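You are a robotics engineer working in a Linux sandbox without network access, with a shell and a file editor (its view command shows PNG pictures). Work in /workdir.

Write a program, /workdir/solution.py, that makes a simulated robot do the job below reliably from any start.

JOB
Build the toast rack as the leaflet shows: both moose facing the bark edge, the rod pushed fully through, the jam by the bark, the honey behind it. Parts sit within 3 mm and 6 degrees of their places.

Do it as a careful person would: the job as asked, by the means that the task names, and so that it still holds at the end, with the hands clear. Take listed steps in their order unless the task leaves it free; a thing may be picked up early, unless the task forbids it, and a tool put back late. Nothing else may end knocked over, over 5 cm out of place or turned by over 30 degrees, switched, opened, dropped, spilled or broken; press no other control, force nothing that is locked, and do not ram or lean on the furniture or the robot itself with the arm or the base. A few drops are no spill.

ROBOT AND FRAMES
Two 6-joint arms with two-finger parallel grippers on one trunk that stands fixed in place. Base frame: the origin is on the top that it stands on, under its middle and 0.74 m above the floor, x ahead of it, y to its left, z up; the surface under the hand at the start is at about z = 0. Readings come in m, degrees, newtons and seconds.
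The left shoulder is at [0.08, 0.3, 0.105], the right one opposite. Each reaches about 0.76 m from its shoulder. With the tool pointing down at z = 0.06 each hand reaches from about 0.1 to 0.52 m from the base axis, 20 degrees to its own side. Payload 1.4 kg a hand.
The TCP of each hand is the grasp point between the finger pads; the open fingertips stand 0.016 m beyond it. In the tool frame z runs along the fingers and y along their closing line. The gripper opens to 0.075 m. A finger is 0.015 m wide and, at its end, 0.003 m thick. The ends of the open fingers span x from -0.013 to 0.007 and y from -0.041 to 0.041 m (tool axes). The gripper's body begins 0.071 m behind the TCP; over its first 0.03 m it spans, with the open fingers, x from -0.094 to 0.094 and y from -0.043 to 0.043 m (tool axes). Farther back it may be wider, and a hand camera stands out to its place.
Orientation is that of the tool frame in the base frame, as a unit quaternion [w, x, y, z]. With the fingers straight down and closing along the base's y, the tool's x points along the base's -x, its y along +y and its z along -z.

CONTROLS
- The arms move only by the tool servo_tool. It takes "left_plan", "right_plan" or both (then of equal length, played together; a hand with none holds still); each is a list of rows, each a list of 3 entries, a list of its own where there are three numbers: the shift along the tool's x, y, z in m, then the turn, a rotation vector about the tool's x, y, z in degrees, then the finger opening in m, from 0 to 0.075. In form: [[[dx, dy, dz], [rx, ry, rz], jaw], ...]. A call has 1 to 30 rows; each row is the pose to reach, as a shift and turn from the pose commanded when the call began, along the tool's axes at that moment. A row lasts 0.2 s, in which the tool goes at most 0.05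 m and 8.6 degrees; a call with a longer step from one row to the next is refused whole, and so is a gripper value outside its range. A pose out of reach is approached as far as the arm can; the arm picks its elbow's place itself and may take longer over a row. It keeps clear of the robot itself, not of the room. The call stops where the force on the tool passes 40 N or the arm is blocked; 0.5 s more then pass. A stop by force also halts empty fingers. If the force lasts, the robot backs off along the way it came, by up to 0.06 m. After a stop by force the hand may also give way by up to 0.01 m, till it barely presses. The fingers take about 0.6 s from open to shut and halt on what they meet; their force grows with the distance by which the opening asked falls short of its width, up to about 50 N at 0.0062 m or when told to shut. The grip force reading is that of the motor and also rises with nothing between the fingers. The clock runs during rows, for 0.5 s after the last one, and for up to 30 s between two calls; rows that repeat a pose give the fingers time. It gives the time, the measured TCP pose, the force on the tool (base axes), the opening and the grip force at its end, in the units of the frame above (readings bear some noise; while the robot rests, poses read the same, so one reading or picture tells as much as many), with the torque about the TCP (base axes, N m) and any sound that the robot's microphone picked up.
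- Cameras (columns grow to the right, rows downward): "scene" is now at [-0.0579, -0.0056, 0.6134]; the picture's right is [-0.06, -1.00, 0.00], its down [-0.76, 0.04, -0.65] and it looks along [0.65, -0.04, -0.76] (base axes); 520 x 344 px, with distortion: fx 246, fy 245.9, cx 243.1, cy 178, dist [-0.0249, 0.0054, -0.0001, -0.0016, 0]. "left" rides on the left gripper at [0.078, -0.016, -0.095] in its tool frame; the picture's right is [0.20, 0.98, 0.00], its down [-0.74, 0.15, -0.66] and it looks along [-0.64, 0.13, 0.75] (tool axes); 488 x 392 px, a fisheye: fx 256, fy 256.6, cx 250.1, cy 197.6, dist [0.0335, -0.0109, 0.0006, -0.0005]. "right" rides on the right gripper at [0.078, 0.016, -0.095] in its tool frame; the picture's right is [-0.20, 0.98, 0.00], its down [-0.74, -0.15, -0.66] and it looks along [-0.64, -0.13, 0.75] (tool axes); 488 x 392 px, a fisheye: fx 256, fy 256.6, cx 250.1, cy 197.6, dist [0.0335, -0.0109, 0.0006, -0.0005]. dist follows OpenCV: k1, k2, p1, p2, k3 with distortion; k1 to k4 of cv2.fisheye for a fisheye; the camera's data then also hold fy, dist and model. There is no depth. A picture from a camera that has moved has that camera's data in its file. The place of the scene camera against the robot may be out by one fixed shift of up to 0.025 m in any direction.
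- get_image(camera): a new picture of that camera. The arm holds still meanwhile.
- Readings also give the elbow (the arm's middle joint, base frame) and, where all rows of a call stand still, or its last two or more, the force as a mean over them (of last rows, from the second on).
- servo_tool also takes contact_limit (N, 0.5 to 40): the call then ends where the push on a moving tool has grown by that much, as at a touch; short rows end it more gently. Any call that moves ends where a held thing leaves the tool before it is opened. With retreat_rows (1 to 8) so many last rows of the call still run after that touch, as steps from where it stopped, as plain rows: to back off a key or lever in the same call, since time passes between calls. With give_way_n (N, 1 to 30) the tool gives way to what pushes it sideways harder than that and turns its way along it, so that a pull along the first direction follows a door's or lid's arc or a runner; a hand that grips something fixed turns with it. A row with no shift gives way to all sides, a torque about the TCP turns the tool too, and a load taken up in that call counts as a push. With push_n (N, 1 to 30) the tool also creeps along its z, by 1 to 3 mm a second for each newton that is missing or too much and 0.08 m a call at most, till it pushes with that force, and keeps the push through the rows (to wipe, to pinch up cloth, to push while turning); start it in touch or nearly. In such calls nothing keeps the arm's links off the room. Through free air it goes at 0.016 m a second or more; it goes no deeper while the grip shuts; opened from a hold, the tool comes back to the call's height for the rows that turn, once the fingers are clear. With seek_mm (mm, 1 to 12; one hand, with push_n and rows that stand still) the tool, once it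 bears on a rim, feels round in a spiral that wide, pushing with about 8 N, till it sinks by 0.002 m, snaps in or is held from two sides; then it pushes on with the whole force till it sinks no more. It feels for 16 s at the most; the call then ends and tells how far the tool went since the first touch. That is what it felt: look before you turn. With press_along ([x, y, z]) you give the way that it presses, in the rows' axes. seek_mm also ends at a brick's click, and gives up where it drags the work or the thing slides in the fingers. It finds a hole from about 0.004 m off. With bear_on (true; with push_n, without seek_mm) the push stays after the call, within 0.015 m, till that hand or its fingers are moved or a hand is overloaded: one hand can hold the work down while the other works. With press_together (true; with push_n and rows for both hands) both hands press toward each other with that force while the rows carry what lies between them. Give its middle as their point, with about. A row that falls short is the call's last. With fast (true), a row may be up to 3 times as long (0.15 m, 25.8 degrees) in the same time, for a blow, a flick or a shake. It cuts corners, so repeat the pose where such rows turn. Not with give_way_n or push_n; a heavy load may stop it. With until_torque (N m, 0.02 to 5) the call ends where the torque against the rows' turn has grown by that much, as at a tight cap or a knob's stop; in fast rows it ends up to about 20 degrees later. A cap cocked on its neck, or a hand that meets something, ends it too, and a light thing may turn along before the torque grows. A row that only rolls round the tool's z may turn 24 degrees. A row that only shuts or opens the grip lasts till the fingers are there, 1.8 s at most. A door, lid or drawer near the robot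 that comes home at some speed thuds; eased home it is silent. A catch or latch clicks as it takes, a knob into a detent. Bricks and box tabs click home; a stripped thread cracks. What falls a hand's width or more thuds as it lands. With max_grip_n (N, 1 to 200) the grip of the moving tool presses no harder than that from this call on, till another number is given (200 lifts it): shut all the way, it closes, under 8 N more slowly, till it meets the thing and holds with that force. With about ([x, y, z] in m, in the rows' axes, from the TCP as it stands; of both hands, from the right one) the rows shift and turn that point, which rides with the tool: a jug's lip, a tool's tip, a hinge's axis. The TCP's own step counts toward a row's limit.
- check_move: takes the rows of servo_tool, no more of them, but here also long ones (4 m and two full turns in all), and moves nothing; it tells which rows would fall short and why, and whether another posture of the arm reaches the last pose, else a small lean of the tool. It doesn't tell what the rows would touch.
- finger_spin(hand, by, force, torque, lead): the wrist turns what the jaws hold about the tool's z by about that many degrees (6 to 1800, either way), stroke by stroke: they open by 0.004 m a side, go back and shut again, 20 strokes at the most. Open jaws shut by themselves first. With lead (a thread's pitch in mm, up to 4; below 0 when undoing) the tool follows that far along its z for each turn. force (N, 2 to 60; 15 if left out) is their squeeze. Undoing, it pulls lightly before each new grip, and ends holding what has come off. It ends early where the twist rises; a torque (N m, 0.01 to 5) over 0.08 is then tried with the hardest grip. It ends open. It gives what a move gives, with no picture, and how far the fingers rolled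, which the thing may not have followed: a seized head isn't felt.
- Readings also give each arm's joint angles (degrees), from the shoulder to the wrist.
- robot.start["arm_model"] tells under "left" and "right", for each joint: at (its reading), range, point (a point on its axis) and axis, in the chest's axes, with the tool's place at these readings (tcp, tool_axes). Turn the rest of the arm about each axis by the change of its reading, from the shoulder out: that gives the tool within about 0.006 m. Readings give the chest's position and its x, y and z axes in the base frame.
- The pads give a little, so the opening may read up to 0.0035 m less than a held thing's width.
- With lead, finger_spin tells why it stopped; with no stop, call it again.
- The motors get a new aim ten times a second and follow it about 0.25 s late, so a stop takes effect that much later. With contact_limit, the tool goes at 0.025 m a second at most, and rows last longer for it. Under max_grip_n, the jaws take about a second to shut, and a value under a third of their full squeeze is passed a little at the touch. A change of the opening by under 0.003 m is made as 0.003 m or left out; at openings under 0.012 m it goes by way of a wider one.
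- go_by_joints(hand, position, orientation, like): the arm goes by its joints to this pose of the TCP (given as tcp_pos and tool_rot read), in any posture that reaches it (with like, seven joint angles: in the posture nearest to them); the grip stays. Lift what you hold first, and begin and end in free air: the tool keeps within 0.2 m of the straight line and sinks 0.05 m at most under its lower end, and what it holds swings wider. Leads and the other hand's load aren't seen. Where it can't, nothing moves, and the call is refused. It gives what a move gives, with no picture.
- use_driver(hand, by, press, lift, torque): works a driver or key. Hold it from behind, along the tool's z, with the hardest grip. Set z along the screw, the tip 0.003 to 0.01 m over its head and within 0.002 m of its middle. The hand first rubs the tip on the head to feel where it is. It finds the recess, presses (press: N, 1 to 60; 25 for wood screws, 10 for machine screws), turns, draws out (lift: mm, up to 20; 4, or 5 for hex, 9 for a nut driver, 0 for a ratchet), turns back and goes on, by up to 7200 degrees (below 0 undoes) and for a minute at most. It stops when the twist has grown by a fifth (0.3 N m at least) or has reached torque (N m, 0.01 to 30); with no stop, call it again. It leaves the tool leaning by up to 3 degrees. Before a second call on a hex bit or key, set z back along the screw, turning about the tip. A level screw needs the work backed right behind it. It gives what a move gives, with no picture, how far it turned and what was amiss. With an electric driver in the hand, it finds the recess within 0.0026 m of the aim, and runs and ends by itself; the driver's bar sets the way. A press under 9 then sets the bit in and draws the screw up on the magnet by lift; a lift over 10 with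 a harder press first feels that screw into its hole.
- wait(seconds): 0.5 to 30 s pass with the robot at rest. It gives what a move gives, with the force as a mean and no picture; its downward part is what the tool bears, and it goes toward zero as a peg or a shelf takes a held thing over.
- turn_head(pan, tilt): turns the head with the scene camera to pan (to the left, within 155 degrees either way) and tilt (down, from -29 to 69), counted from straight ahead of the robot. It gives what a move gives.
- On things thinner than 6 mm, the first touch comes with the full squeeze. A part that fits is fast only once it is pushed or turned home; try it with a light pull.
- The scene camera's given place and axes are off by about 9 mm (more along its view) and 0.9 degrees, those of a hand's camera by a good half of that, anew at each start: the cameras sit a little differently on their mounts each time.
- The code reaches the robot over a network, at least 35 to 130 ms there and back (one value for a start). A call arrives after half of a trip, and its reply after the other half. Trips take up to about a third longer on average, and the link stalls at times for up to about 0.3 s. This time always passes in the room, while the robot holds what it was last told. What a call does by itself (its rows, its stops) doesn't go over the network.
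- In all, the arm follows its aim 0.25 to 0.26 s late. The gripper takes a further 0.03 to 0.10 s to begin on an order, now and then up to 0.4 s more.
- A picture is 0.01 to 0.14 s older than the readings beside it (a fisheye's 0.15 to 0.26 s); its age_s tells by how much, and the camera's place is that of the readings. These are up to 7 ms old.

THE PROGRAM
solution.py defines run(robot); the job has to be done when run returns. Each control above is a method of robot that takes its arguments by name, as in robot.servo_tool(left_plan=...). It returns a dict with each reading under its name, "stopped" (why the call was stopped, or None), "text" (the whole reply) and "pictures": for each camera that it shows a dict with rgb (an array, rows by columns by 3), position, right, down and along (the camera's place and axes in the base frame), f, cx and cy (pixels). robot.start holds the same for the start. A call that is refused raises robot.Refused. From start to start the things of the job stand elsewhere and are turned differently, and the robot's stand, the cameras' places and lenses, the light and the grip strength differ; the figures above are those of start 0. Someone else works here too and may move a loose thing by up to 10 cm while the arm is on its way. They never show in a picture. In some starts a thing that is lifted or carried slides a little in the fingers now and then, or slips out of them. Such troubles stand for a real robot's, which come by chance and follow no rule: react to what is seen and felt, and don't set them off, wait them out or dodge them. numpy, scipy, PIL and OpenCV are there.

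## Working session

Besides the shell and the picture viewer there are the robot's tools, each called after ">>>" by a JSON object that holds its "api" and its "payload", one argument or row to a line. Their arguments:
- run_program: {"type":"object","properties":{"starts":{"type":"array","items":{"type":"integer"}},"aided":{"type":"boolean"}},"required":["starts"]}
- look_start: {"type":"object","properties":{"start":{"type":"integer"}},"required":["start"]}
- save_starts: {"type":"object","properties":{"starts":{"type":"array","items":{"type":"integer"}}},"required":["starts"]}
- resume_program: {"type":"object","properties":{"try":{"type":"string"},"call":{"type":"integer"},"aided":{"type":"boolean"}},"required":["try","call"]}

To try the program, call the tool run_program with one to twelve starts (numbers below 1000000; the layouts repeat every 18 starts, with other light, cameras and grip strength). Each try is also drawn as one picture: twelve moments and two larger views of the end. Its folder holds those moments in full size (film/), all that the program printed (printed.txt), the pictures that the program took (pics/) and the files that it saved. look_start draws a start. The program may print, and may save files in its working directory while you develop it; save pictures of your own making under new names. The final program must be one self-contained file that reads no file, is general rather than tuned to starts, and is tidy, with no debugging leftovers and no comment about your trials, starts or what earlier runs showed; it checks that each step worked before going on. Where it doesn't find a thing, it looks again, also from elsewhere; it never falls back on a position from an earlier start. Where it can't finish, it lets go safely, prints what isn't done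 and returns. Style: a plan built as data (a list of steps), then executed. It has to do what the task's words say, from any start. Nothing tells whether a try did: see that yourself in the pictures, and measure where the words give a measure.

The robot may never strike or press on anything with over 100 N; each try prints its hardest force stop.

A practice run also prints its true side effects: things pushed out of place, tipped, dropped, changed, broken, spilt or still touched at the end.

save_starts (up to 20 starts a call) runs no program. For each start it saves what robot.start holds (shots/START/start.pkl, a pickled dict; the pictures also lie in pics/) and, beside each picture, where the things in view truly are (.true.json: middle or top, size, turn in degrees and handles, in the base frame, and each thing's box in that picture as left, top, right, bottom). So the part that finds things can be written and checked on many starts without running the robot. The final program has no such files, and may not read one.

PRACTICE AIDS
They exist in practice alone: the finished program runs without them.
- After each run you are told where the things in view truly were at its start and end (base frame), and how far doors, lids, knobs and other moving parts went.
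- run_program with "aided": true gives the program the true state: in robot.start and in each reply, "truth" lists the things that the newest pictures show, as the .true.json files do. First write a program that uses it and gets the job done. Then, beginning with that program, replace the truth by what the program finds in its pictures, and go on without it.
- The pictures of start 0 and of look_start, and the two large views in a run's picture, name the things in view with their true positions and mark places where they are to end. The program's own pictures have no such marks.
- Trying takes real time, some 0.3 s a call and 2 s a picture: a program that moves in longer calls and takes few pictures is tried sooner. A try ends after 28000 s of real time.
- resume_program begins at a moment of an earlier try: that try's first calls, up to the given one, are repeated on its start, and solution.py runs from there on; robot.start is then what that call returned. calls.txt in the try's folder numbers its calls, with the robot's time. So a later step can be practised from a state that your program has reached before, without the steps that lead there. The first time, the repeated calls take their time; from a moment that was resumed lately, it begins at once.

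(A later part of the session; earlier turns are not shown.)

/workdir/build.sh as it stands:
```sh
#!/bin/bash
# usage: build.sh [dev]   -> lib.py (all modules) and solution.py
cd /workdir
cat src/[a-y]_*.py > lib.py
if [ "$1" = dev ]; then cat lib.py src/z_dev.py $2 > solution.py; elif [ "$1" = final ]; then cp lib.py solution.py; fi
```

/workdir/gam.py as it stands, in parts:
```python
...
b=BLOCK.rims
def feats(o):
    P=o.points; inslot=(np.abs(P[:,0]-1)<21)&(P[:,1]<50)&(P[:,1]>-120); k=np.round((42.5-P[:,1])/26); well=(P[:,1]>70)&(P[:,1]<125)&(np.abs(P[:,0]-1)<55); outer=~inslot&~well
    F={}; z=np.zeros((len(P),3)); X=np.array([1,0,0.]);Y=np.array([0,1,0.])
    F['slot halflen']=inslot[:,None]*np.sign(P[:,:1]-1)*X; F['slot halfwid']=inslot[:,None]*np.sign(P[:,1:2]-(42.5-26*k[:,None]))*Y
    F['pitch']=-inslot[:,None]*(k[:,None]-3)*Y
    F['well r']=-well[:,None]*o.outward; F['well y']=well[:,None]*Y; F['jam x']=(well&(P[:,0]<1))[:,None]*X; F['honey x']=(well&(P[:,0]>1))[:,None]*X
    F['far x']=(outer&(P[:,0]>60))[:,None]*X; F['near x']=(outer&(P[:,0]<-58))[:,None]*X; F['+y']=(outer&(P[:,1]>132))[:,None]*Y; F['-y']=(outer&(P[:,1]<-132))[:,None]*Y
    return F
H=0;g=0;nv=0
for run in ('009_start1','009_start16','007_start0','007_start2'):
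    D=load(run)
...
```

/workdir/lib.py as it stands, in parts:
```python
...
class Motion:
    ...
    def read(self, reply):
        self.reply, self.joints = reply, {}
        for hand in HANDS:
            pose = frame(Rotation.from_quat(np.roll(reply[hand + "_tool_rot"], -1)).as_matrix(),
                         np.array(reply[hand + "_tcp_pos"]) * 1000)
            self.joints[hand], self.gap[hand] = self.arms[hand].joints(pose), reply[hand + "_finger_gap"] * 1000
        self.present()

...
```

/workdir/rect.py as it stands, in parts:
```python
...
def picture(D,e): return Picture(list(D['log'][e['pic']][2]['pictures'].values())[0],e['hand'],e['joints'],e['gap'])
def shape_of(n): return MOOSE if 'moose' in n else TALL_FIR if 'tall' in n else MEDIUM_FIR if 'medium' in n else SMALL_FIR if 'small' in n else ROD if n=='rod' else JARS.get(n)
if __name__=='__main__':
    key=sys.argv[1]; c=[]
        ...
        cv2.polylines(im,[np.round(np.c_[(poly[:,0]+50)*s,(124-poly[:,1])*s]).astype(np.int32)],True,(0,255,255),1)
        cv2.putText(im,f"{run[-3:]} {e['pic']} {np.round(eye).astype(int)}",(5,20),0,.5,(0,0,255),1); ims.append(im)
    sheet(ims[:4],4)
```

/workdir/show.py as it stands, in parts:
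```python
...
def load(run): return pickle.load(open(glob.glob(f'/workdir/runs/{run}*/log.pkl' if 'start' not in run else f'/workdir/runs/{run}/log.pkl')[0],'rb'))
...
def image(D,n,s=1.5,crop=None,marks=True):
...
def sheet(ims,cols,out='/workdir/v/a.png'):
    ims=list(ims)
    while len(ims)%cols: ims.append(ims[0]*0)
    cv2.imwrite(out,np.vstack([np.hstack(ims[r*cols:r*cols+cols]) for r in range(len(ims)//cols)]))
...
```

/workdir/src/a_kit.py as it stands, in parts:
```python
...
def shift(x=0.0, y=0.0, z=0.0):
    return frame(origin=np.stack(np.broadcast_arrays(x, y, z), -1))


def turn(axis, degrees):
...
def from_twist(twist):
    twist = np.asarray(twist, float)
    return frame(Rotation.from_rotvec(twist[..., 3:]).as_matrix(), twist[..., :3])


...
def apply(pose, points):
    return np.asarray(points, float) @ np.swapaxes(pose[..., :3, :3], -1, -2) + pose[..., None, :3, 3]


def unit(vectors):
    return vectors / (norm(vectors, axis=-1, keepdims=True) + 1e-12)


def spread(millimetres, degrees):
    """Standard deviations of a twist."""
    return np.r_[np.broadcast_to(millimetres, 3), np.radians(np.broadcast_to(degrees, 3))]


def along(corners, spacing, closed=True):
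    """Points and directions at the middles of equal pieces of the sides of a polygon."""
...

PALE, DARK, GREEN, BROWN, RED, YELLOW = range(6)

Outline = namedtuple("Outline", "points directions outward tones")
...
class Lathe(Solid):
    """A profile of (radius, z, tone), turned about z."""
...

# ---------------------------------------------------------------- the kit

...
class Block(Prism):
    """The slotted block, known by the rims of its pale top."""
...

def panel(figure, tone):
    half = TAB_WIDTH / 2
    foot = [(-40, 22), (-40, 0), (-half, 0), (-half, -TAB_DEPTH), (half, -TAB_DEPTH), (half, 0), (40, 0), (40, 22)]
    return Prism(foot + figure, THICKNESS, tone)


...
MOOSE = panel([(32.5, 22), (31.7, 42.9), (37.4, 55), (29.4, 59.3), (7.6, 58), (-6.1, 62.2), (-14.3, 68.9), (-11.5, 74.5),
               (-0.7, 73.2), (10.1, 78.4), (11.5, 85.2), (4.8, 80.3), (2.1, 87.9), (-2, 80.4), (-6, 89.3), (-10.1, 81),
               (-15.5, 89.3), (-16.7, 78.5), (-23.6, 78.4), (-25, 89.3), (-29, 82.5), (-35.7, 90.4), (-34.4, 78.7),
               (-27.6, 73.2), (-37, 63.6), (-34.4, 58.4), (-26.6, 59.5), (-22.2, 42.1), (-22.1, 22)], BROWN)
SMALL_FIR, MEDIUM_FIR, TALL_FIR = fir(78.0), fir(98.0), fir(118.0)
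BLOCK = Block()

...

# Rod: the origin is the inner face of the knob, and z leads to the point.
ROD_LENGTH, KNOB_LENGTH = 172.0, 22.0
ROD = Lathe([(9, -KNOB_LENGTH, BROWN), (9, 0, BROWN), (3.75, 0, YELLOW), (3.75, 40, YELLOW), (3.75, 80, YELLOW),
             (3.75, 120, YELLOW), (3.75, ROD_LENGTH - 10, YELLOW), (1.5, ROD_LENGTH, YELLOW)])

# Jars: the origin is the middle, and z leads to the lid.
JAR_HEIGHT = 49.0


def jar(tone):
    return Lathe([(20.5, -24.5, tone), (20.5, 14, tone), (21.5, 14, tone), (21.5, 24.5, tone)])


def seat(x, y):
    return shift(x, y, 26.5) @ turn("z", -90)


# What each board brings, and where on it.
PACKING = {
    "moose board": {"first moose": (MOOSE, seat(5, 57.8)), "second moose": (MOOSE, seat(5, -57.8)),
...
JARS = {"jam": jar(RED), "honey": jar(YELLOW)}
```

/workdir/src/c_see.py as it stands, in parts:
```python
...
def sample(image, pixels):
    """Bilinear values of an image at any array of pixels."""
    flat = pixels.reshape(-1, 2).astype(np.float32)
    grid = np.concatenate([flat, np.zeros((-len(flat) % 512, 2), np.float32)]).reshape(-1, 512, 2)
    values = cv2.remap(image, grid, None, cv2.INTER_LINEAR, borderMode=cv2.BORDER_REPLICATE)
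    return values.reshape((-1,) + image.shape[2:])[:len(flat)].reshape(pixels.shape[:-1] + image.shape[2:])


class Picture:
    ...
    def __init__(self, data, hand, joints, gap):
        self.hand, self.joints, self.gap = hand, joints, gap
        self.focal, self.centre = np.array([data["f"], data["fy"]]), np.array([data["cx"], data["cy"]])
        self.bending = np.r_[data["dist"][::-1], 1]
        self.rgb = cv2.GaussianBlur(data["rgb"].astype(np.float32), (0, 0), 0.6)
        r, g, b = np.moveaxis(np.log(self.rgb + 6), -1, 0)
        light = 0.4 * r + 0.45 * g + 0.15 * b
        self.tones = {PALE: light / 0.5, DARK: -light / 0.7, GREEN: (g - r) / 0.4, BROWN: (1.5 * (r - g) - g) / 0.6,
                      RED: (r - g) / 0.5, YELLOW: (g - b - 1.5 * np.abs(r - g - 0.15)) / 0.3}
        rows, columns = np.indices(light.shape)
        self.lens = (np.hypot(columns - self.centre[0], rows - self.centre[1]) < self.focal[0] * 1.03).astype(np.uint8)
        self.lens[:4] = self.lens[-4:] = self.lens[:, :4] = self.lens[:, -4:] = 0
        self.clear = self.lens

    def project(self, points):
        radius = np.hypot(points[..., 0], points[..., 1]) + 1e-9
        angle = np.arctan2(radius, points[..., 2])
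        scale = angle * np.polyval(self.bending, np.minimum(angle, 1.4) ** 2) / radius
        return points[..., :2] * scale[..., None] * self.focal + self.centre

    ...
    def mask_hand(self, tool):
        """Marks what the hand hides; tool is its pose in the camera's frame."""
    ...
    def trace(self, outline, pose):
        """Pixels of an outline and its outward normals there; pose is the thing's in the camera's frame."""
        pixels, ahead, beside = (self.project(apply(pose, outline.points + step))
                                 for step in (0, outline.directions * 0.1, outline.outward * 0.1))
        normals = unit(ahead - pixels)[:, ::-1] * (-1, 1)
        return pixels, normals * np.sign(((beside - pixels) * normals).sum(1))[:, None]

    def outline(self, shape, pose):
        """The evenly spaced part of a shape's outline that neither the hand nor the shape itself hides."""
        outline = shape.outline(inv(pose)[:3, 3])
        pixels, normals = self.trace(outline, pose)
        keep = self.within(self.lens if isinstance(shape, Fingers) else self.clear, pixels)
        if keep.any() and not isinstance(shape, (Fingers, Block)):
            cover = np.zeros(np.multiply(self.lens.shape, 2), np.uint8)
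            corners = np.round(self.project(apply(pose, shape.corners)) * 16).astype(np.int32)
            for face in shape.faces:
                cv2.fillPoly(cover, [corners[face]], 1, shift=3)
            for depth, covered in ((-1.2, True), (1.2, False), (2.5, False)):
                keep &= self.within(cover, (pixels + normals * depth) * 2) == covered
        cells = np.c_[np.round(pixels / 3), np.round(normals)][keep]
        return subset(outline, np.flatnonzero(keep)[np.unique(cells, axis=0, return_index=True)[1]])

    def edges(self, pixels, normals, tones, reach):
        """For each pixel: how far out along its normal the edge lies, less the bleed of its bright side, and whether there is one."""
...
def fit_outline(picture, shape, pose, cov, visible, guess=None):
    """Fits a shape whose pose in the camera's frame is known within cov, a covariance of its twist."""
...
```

View /workdir/v/a.png

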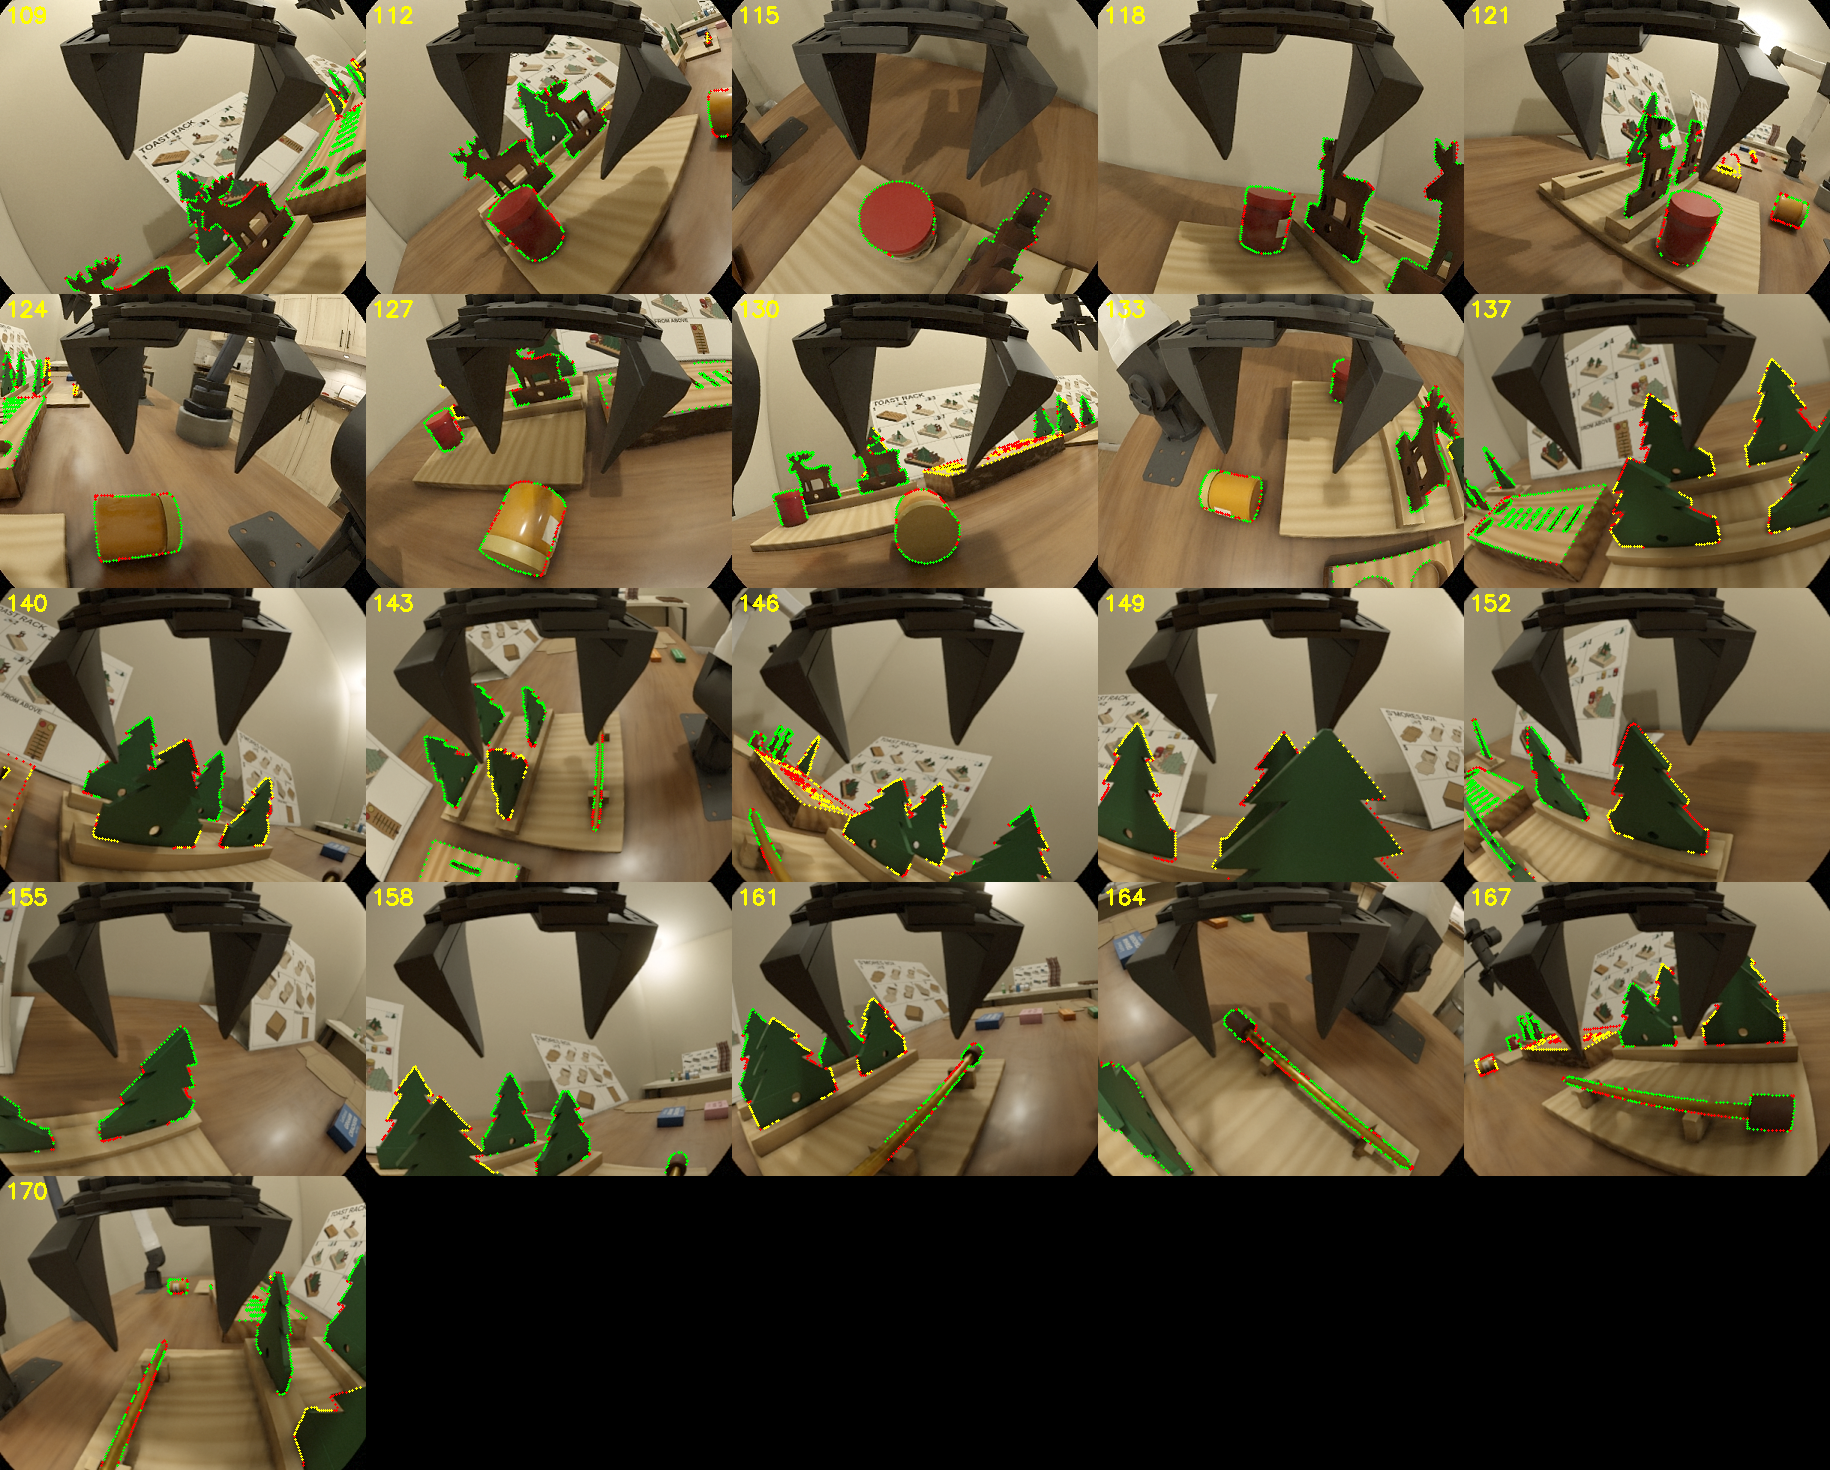

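```bash
cd /workdir; sed -i "s/F\['pitch'\]=-inslot/F['pitch']=-1.*inslot/; s/F\['well r'\]=-well/F['well r']=-1.*well/" gam.py; sed -i 's/^for key,sh in .*/for key,sh in ():/' gam.py; python gam.py; cat > rect2.py <<'EOF'
from rect import *
def side_view(D,e,zs,xs,s,prof=None,g=.6):
    p=picture(D,e); eye=inv(e['pose'])[:3,3]; u=unit(np.cross([0,0,1],eye)); Z,X=np.meshgrid(np.arange(*zs,1/s),np.arange(*xs,1/s))
    im=sample(p.rgb,p.project(apply(e['pose'],X[...,None]*u+Z[...,None]*np.array([0,0,1.]))))
    im=np.ascontiguousarray((255*(np.clip(im[:,:,::-1],0,255)/255)**g).astype(np.uint8))
    for z in range(int(np.ceil(zs[0]/10))*10,zs[1],10):
        for x in prof: cv2.circle(im,(int((z-zs[0])*s),int((x-xs[0])*s)),1,(255,0,0) if z else (0,0,255),-1)
    cv2.putText(im,f"{e['pic']} {np.round(eye).astype(int)}",(5,14),0,.5,(0,0,255),1); return im
if __name__=='__main__':
    c=[];j=[]
    for run in ['009_start1','009_start16']:
        D=load(run)
        for e in D['ev']:
            if e['kind']=='fit' and e['ok'] and e['fit'][2]>50:
                eye=inv(e['pose'])[:3,3]
                if e['name']=='rod': eye=eye-(0,0,80); c.append((norm(eye[:2])/norm(eye)**2,D,e))
                if e['name'] in JARS: j.append(((norm(eye[:2])/norm(eye))**4/norm(eye),D,e))
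    c.sort(key=lambda t:-t[0]); j.sort(key=lambda t:-t[0])
    sheet([side_view(D,e,(-35,185),(-14,14),8,(-9,-4,4,9)) for _,D,e in c[:6]],1)
    sheet([side_view(D,e,(-35,35),(-30,30),6,(-21.5,0,21.5)) for _,D,e in j[:8]],4,'v/b.png')
EOF
python rect2.py
```

```text
8 {'slot halflen': 0.34, 'slot halfwid': 0.37, 'pitch': 0.0, 'well r': 0.34, 'well y': 0.07, 'jam x': -0.13, 'honey x': -0.01, 'far x': -0.36, 'near x': 0.39, '+y': -0.41, '-y': 0.47}
```

View /workdir/v/a.png

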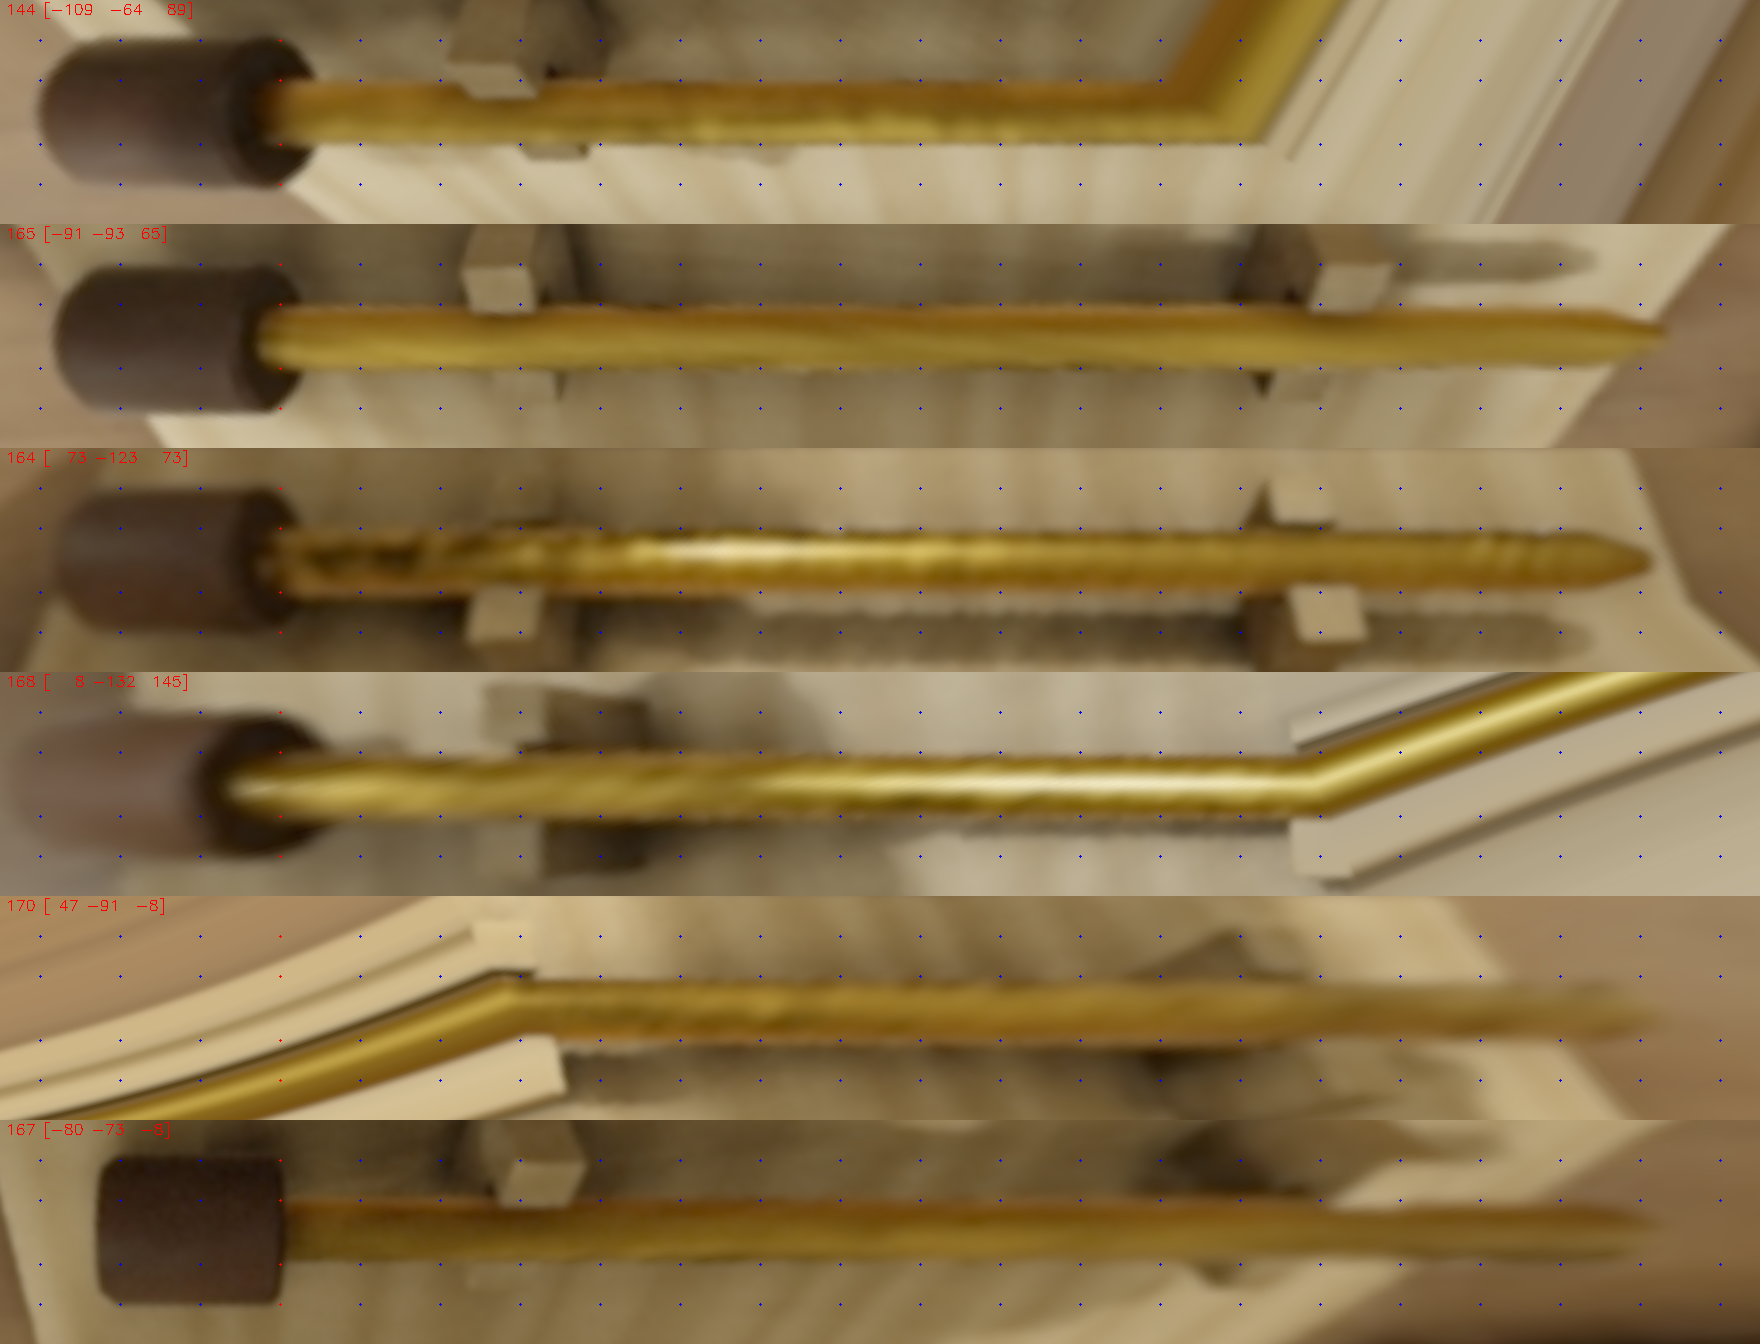

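View /workdir/v/b.png

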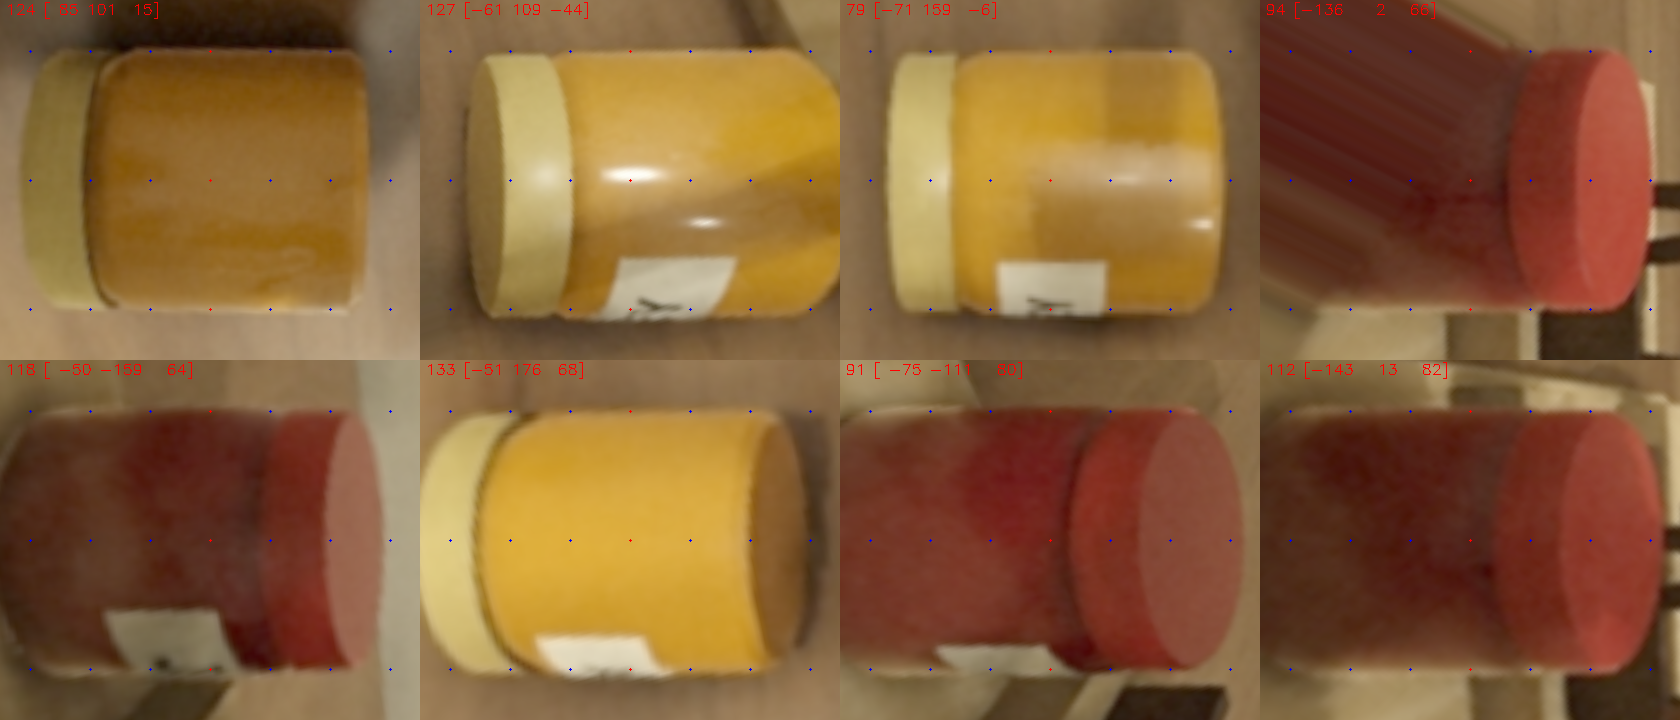

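```bash
cd /workdir; python - <<'EOF'
p='src/a_kit.py'; s=open(p).read()
s=s.replace("PALE, DARK, GREEN, BROWN, RED, YELLOW = range(6)","PALE, DARK, GREEN, BROWN, RED, YELLOW, BRASS = range(7)")
a=s.index("# ---------------------------------------------------------------- the kit"); b=s.index("def panel(")
s=s[:a]+'''class Slotted(Prism):
    """Pale wood, known by the rims of its top: holes run clockwise, its border the other way."""

    def __init__(self, corners, width, height, rims):
        super().__init__(corners, width, PALE)
        rims = [along(rim, 3.5 if np.ptp(rim, axis=0).max() < 50 else 8.0) for rim in rims]
        points, directions = (np.insert(np.concatenate(column), 2, 0, 1) for column in zip(*rims))
        self.rims = Outline(points + (0, 0, height), directions, np.cross(directions, (0, 0, 1)), np.full(len(points), PALE))

    def outline(self, eye):
        return self.rims


# ---------------------------------------------------------------- the kit

BOX = np.array([(1, 1), (1, -1), (-1, -1), (-1, 1)])
RING = np.c_[np.cos(np.arange(36) * np.pi / 18), -np.sin(np.arange(36) * np.pi / 18)]


def slot_rim(slot):
    return apply(slot, np.insert(BOX * (20.75, 3.8), 2, 0, 1))[:, :2]


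# Block: the origin is the middle of its top, x leads away from the bark and y towards the wells.
BLOCK_HEIGHT, WELL_DEPTH = 34.0, 14.0
SLOTS = [shift(1.0, 42.5 - 26.0 * k) for k in range(7)]
WELLS = {"jam": (-28.1, 97.6), "honey": (30.0, 97.6)}
BLOCK = Slotted([(-59, 0), (-59, -BLOCK_HEIGHT), (61, -BLOCK_HEIGHT), (61, 0)], 265.0, 0.0,
                [*map(slot_rim, SLOTS), *(RING * 22.5 + well for well in WELLS.values()), BOX[::-1] * (59.6, 132.1) + (1, 0)])

# Parts boards: the origin is the middle of the underside, and two rails with two seats each run along y.
SEATS = [shift(x, y, 26.5) @ turn("z", -90) for x in (5, 90) for y in (57.8, -57.8)]
BOARD = Slotted([(-125, 0), (125, 0), (125, 10), (103, 10), (103, 26), (77, 26), (77, 10), (18, 10), (18, 26),
                 (-8, 26), (-8, 10), (-125, 10)], 230.0, 26.0, [*map(slot_rim, SEATS)])

# Panels: the origin is the middle of the root of the tab, x leads away from the head and z up.
TAB_WIDTH, TAB_DEPTH, THICKNESS, HOLE_HEIGHT = 40.0, 14.0, 6.0, 12.0


'''+s[b:]
a=s.index("BLOCK = Block()")
s=s[:a]+'''
# Rod: the origin is the inner face of the knob, and z leads to the point.
ROD_LENGTH, KNOB_LENGTH = 172.0, 22.0
ROD = Lathe([(7.5, -KNOB_LENGTH, BROWN), (9, 1.5 - KNOB_LENGTH, BROWN), (9, 0, BROWN),
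             *((3.75, z, BRASS) for z in (0, 40, 80, 120, ROD_LENGTH - 9)), (1.1, ROD_LENGTH, BRASS)])

# Jars: the origin is the middle, and z leads to the lid.
JAR_HEIGHT = 49.0
JARS = {name: Lathe([(19.3, -24.5, tone), (21.3, -22.3, tone), (21.3, 24.5, tone)])
        for name, tone in (("jam", RED), ("honey", YELLOW))}

# What each board brings, and where on it.
PACKING = {
    "moose board": {"first moose": (MOOSE, SEATS[0]), "second moose": (MOOSE, SEATS[1]), "tall fir": (TALL_FIR, SEATS[3])},
    "fir board": {"first small fir": (SMALL_FIR, SEATS[0]), "second small fir": (SMALL_FIR, SEATS[1]),
                  "first medium fir": (MEDIUM_FIR, SEATS[2]), "second medium fir": (MEDIUM_FIR, SEATS[3]),
                  "rod": (ROD, shift(-95, -75, 27) @ turn("x", -90))},
}
'''
open(p,'w').write(s)
p='src/c_see.py'; s=open(p).read()
s=s.replace("(Fingers, Block)","(Fingers, Slotted)")
s=s.replace("YELLOW: (g - b - 1.5 * np.abs(r - g - 0.15)) / 0.3}","YELLOW: (g - b - 1.5 * np.abs(r - g - 0.15)) / 0.3, BRASS: (g - b) / 0.4}")
open(p,'w').write(s)
EOF
./build.sh; cat > refit.py <<'EOF'
"""refit logged fits with the current shapes"""
from rect import *
import show
def refit(run,keys,ids=None,out='v/a.png',s=1.5,cols=3):
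    D=load(run); ims=[]; done={}
    for e in D['ev']:
        if e['kind']=='fit' and any(k in e['name'] for k in keys) and (ids is None or e['pic'] in ids) and 'px' in e:
            p=picture(D,e); p.mask_hand(inv(e['poses'][e['hand']+' camera'])@e['poses'][e['hand']]); sh=shape_of(e['name'])
            f=fit_outline(p,sh,e['pose'],np.diag(spread(1.5,1)**2),lambda o,_:o); now=e['pose']@from_twist(f.twist); o=p.outline(sh,now)
            if not len(o.points): continue
            px,n=p.trace(o,now); off,found=p.edges(px,n,o.tones,2.0); print(e['pic'],e['name'],'was %.2f now %.2f'%(e['fit'][3],f.share),f.count,'mean off %.2f'%off[found].mean()); e.update(px=px,off=off,found=found,px0=px); done[e['pic']]=1
    sheet([image(D,n,s) for n in list(done)[:6]],cols,out)
if __name__=='__main__':
    refit('009_start16',['rod'],[161,164,167,170,143]); refit('009_start1',['rod'],[165,168,162,144]); refit('009_start16',['jam','honey'],[112,118,121,124,127,133],s=1.2)
EOF
python refit.py
```

```text
143 rod was 0.69 now 0.69 62 mean off 0.17
161 rod was 0.72 now 0.74 89 mean off 0.17
164 rod was 0.73 now 0.88 183 mean off 0.26
167 rod was 0.68 now 0.76 145 mean off 0.18
170 rod was 0.53 now 0.60 70 mean off 0.07
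144 rod was 0.81 now 0.87 96 mean off 0.35
162 rod was 0.40 now 0.63 66 mean off 0.14
165 rod was 0.74 now 0.77 172 mean off 0.04
168 rod was 0.87 now 0.87 122 mean off 0.14
112 jam was 0.74 now 0.88 84 mean off -0.11
112 honey was 0.49 now 0.64 23 mean off -0.43
118 jam was 0.70 now 0.75 72 mean off 0.01
121 jam was 0.64 now 0.78 79 mean off 0.06
121 honey was 0.52 now 0.59 38 mean off 0.05
124 honey was 0.70 now 0.81 66 mean off -0.23
127 jam was 0.88 now 0.89 57 mean off 0.11
127 honey was 0.54 now 0.68 71 mean off 0.04
133 jam was 0.92 now 1.00 30 mean off 0.09
133 honey was 0.63 now 0.78 68 mean off -0.09
```

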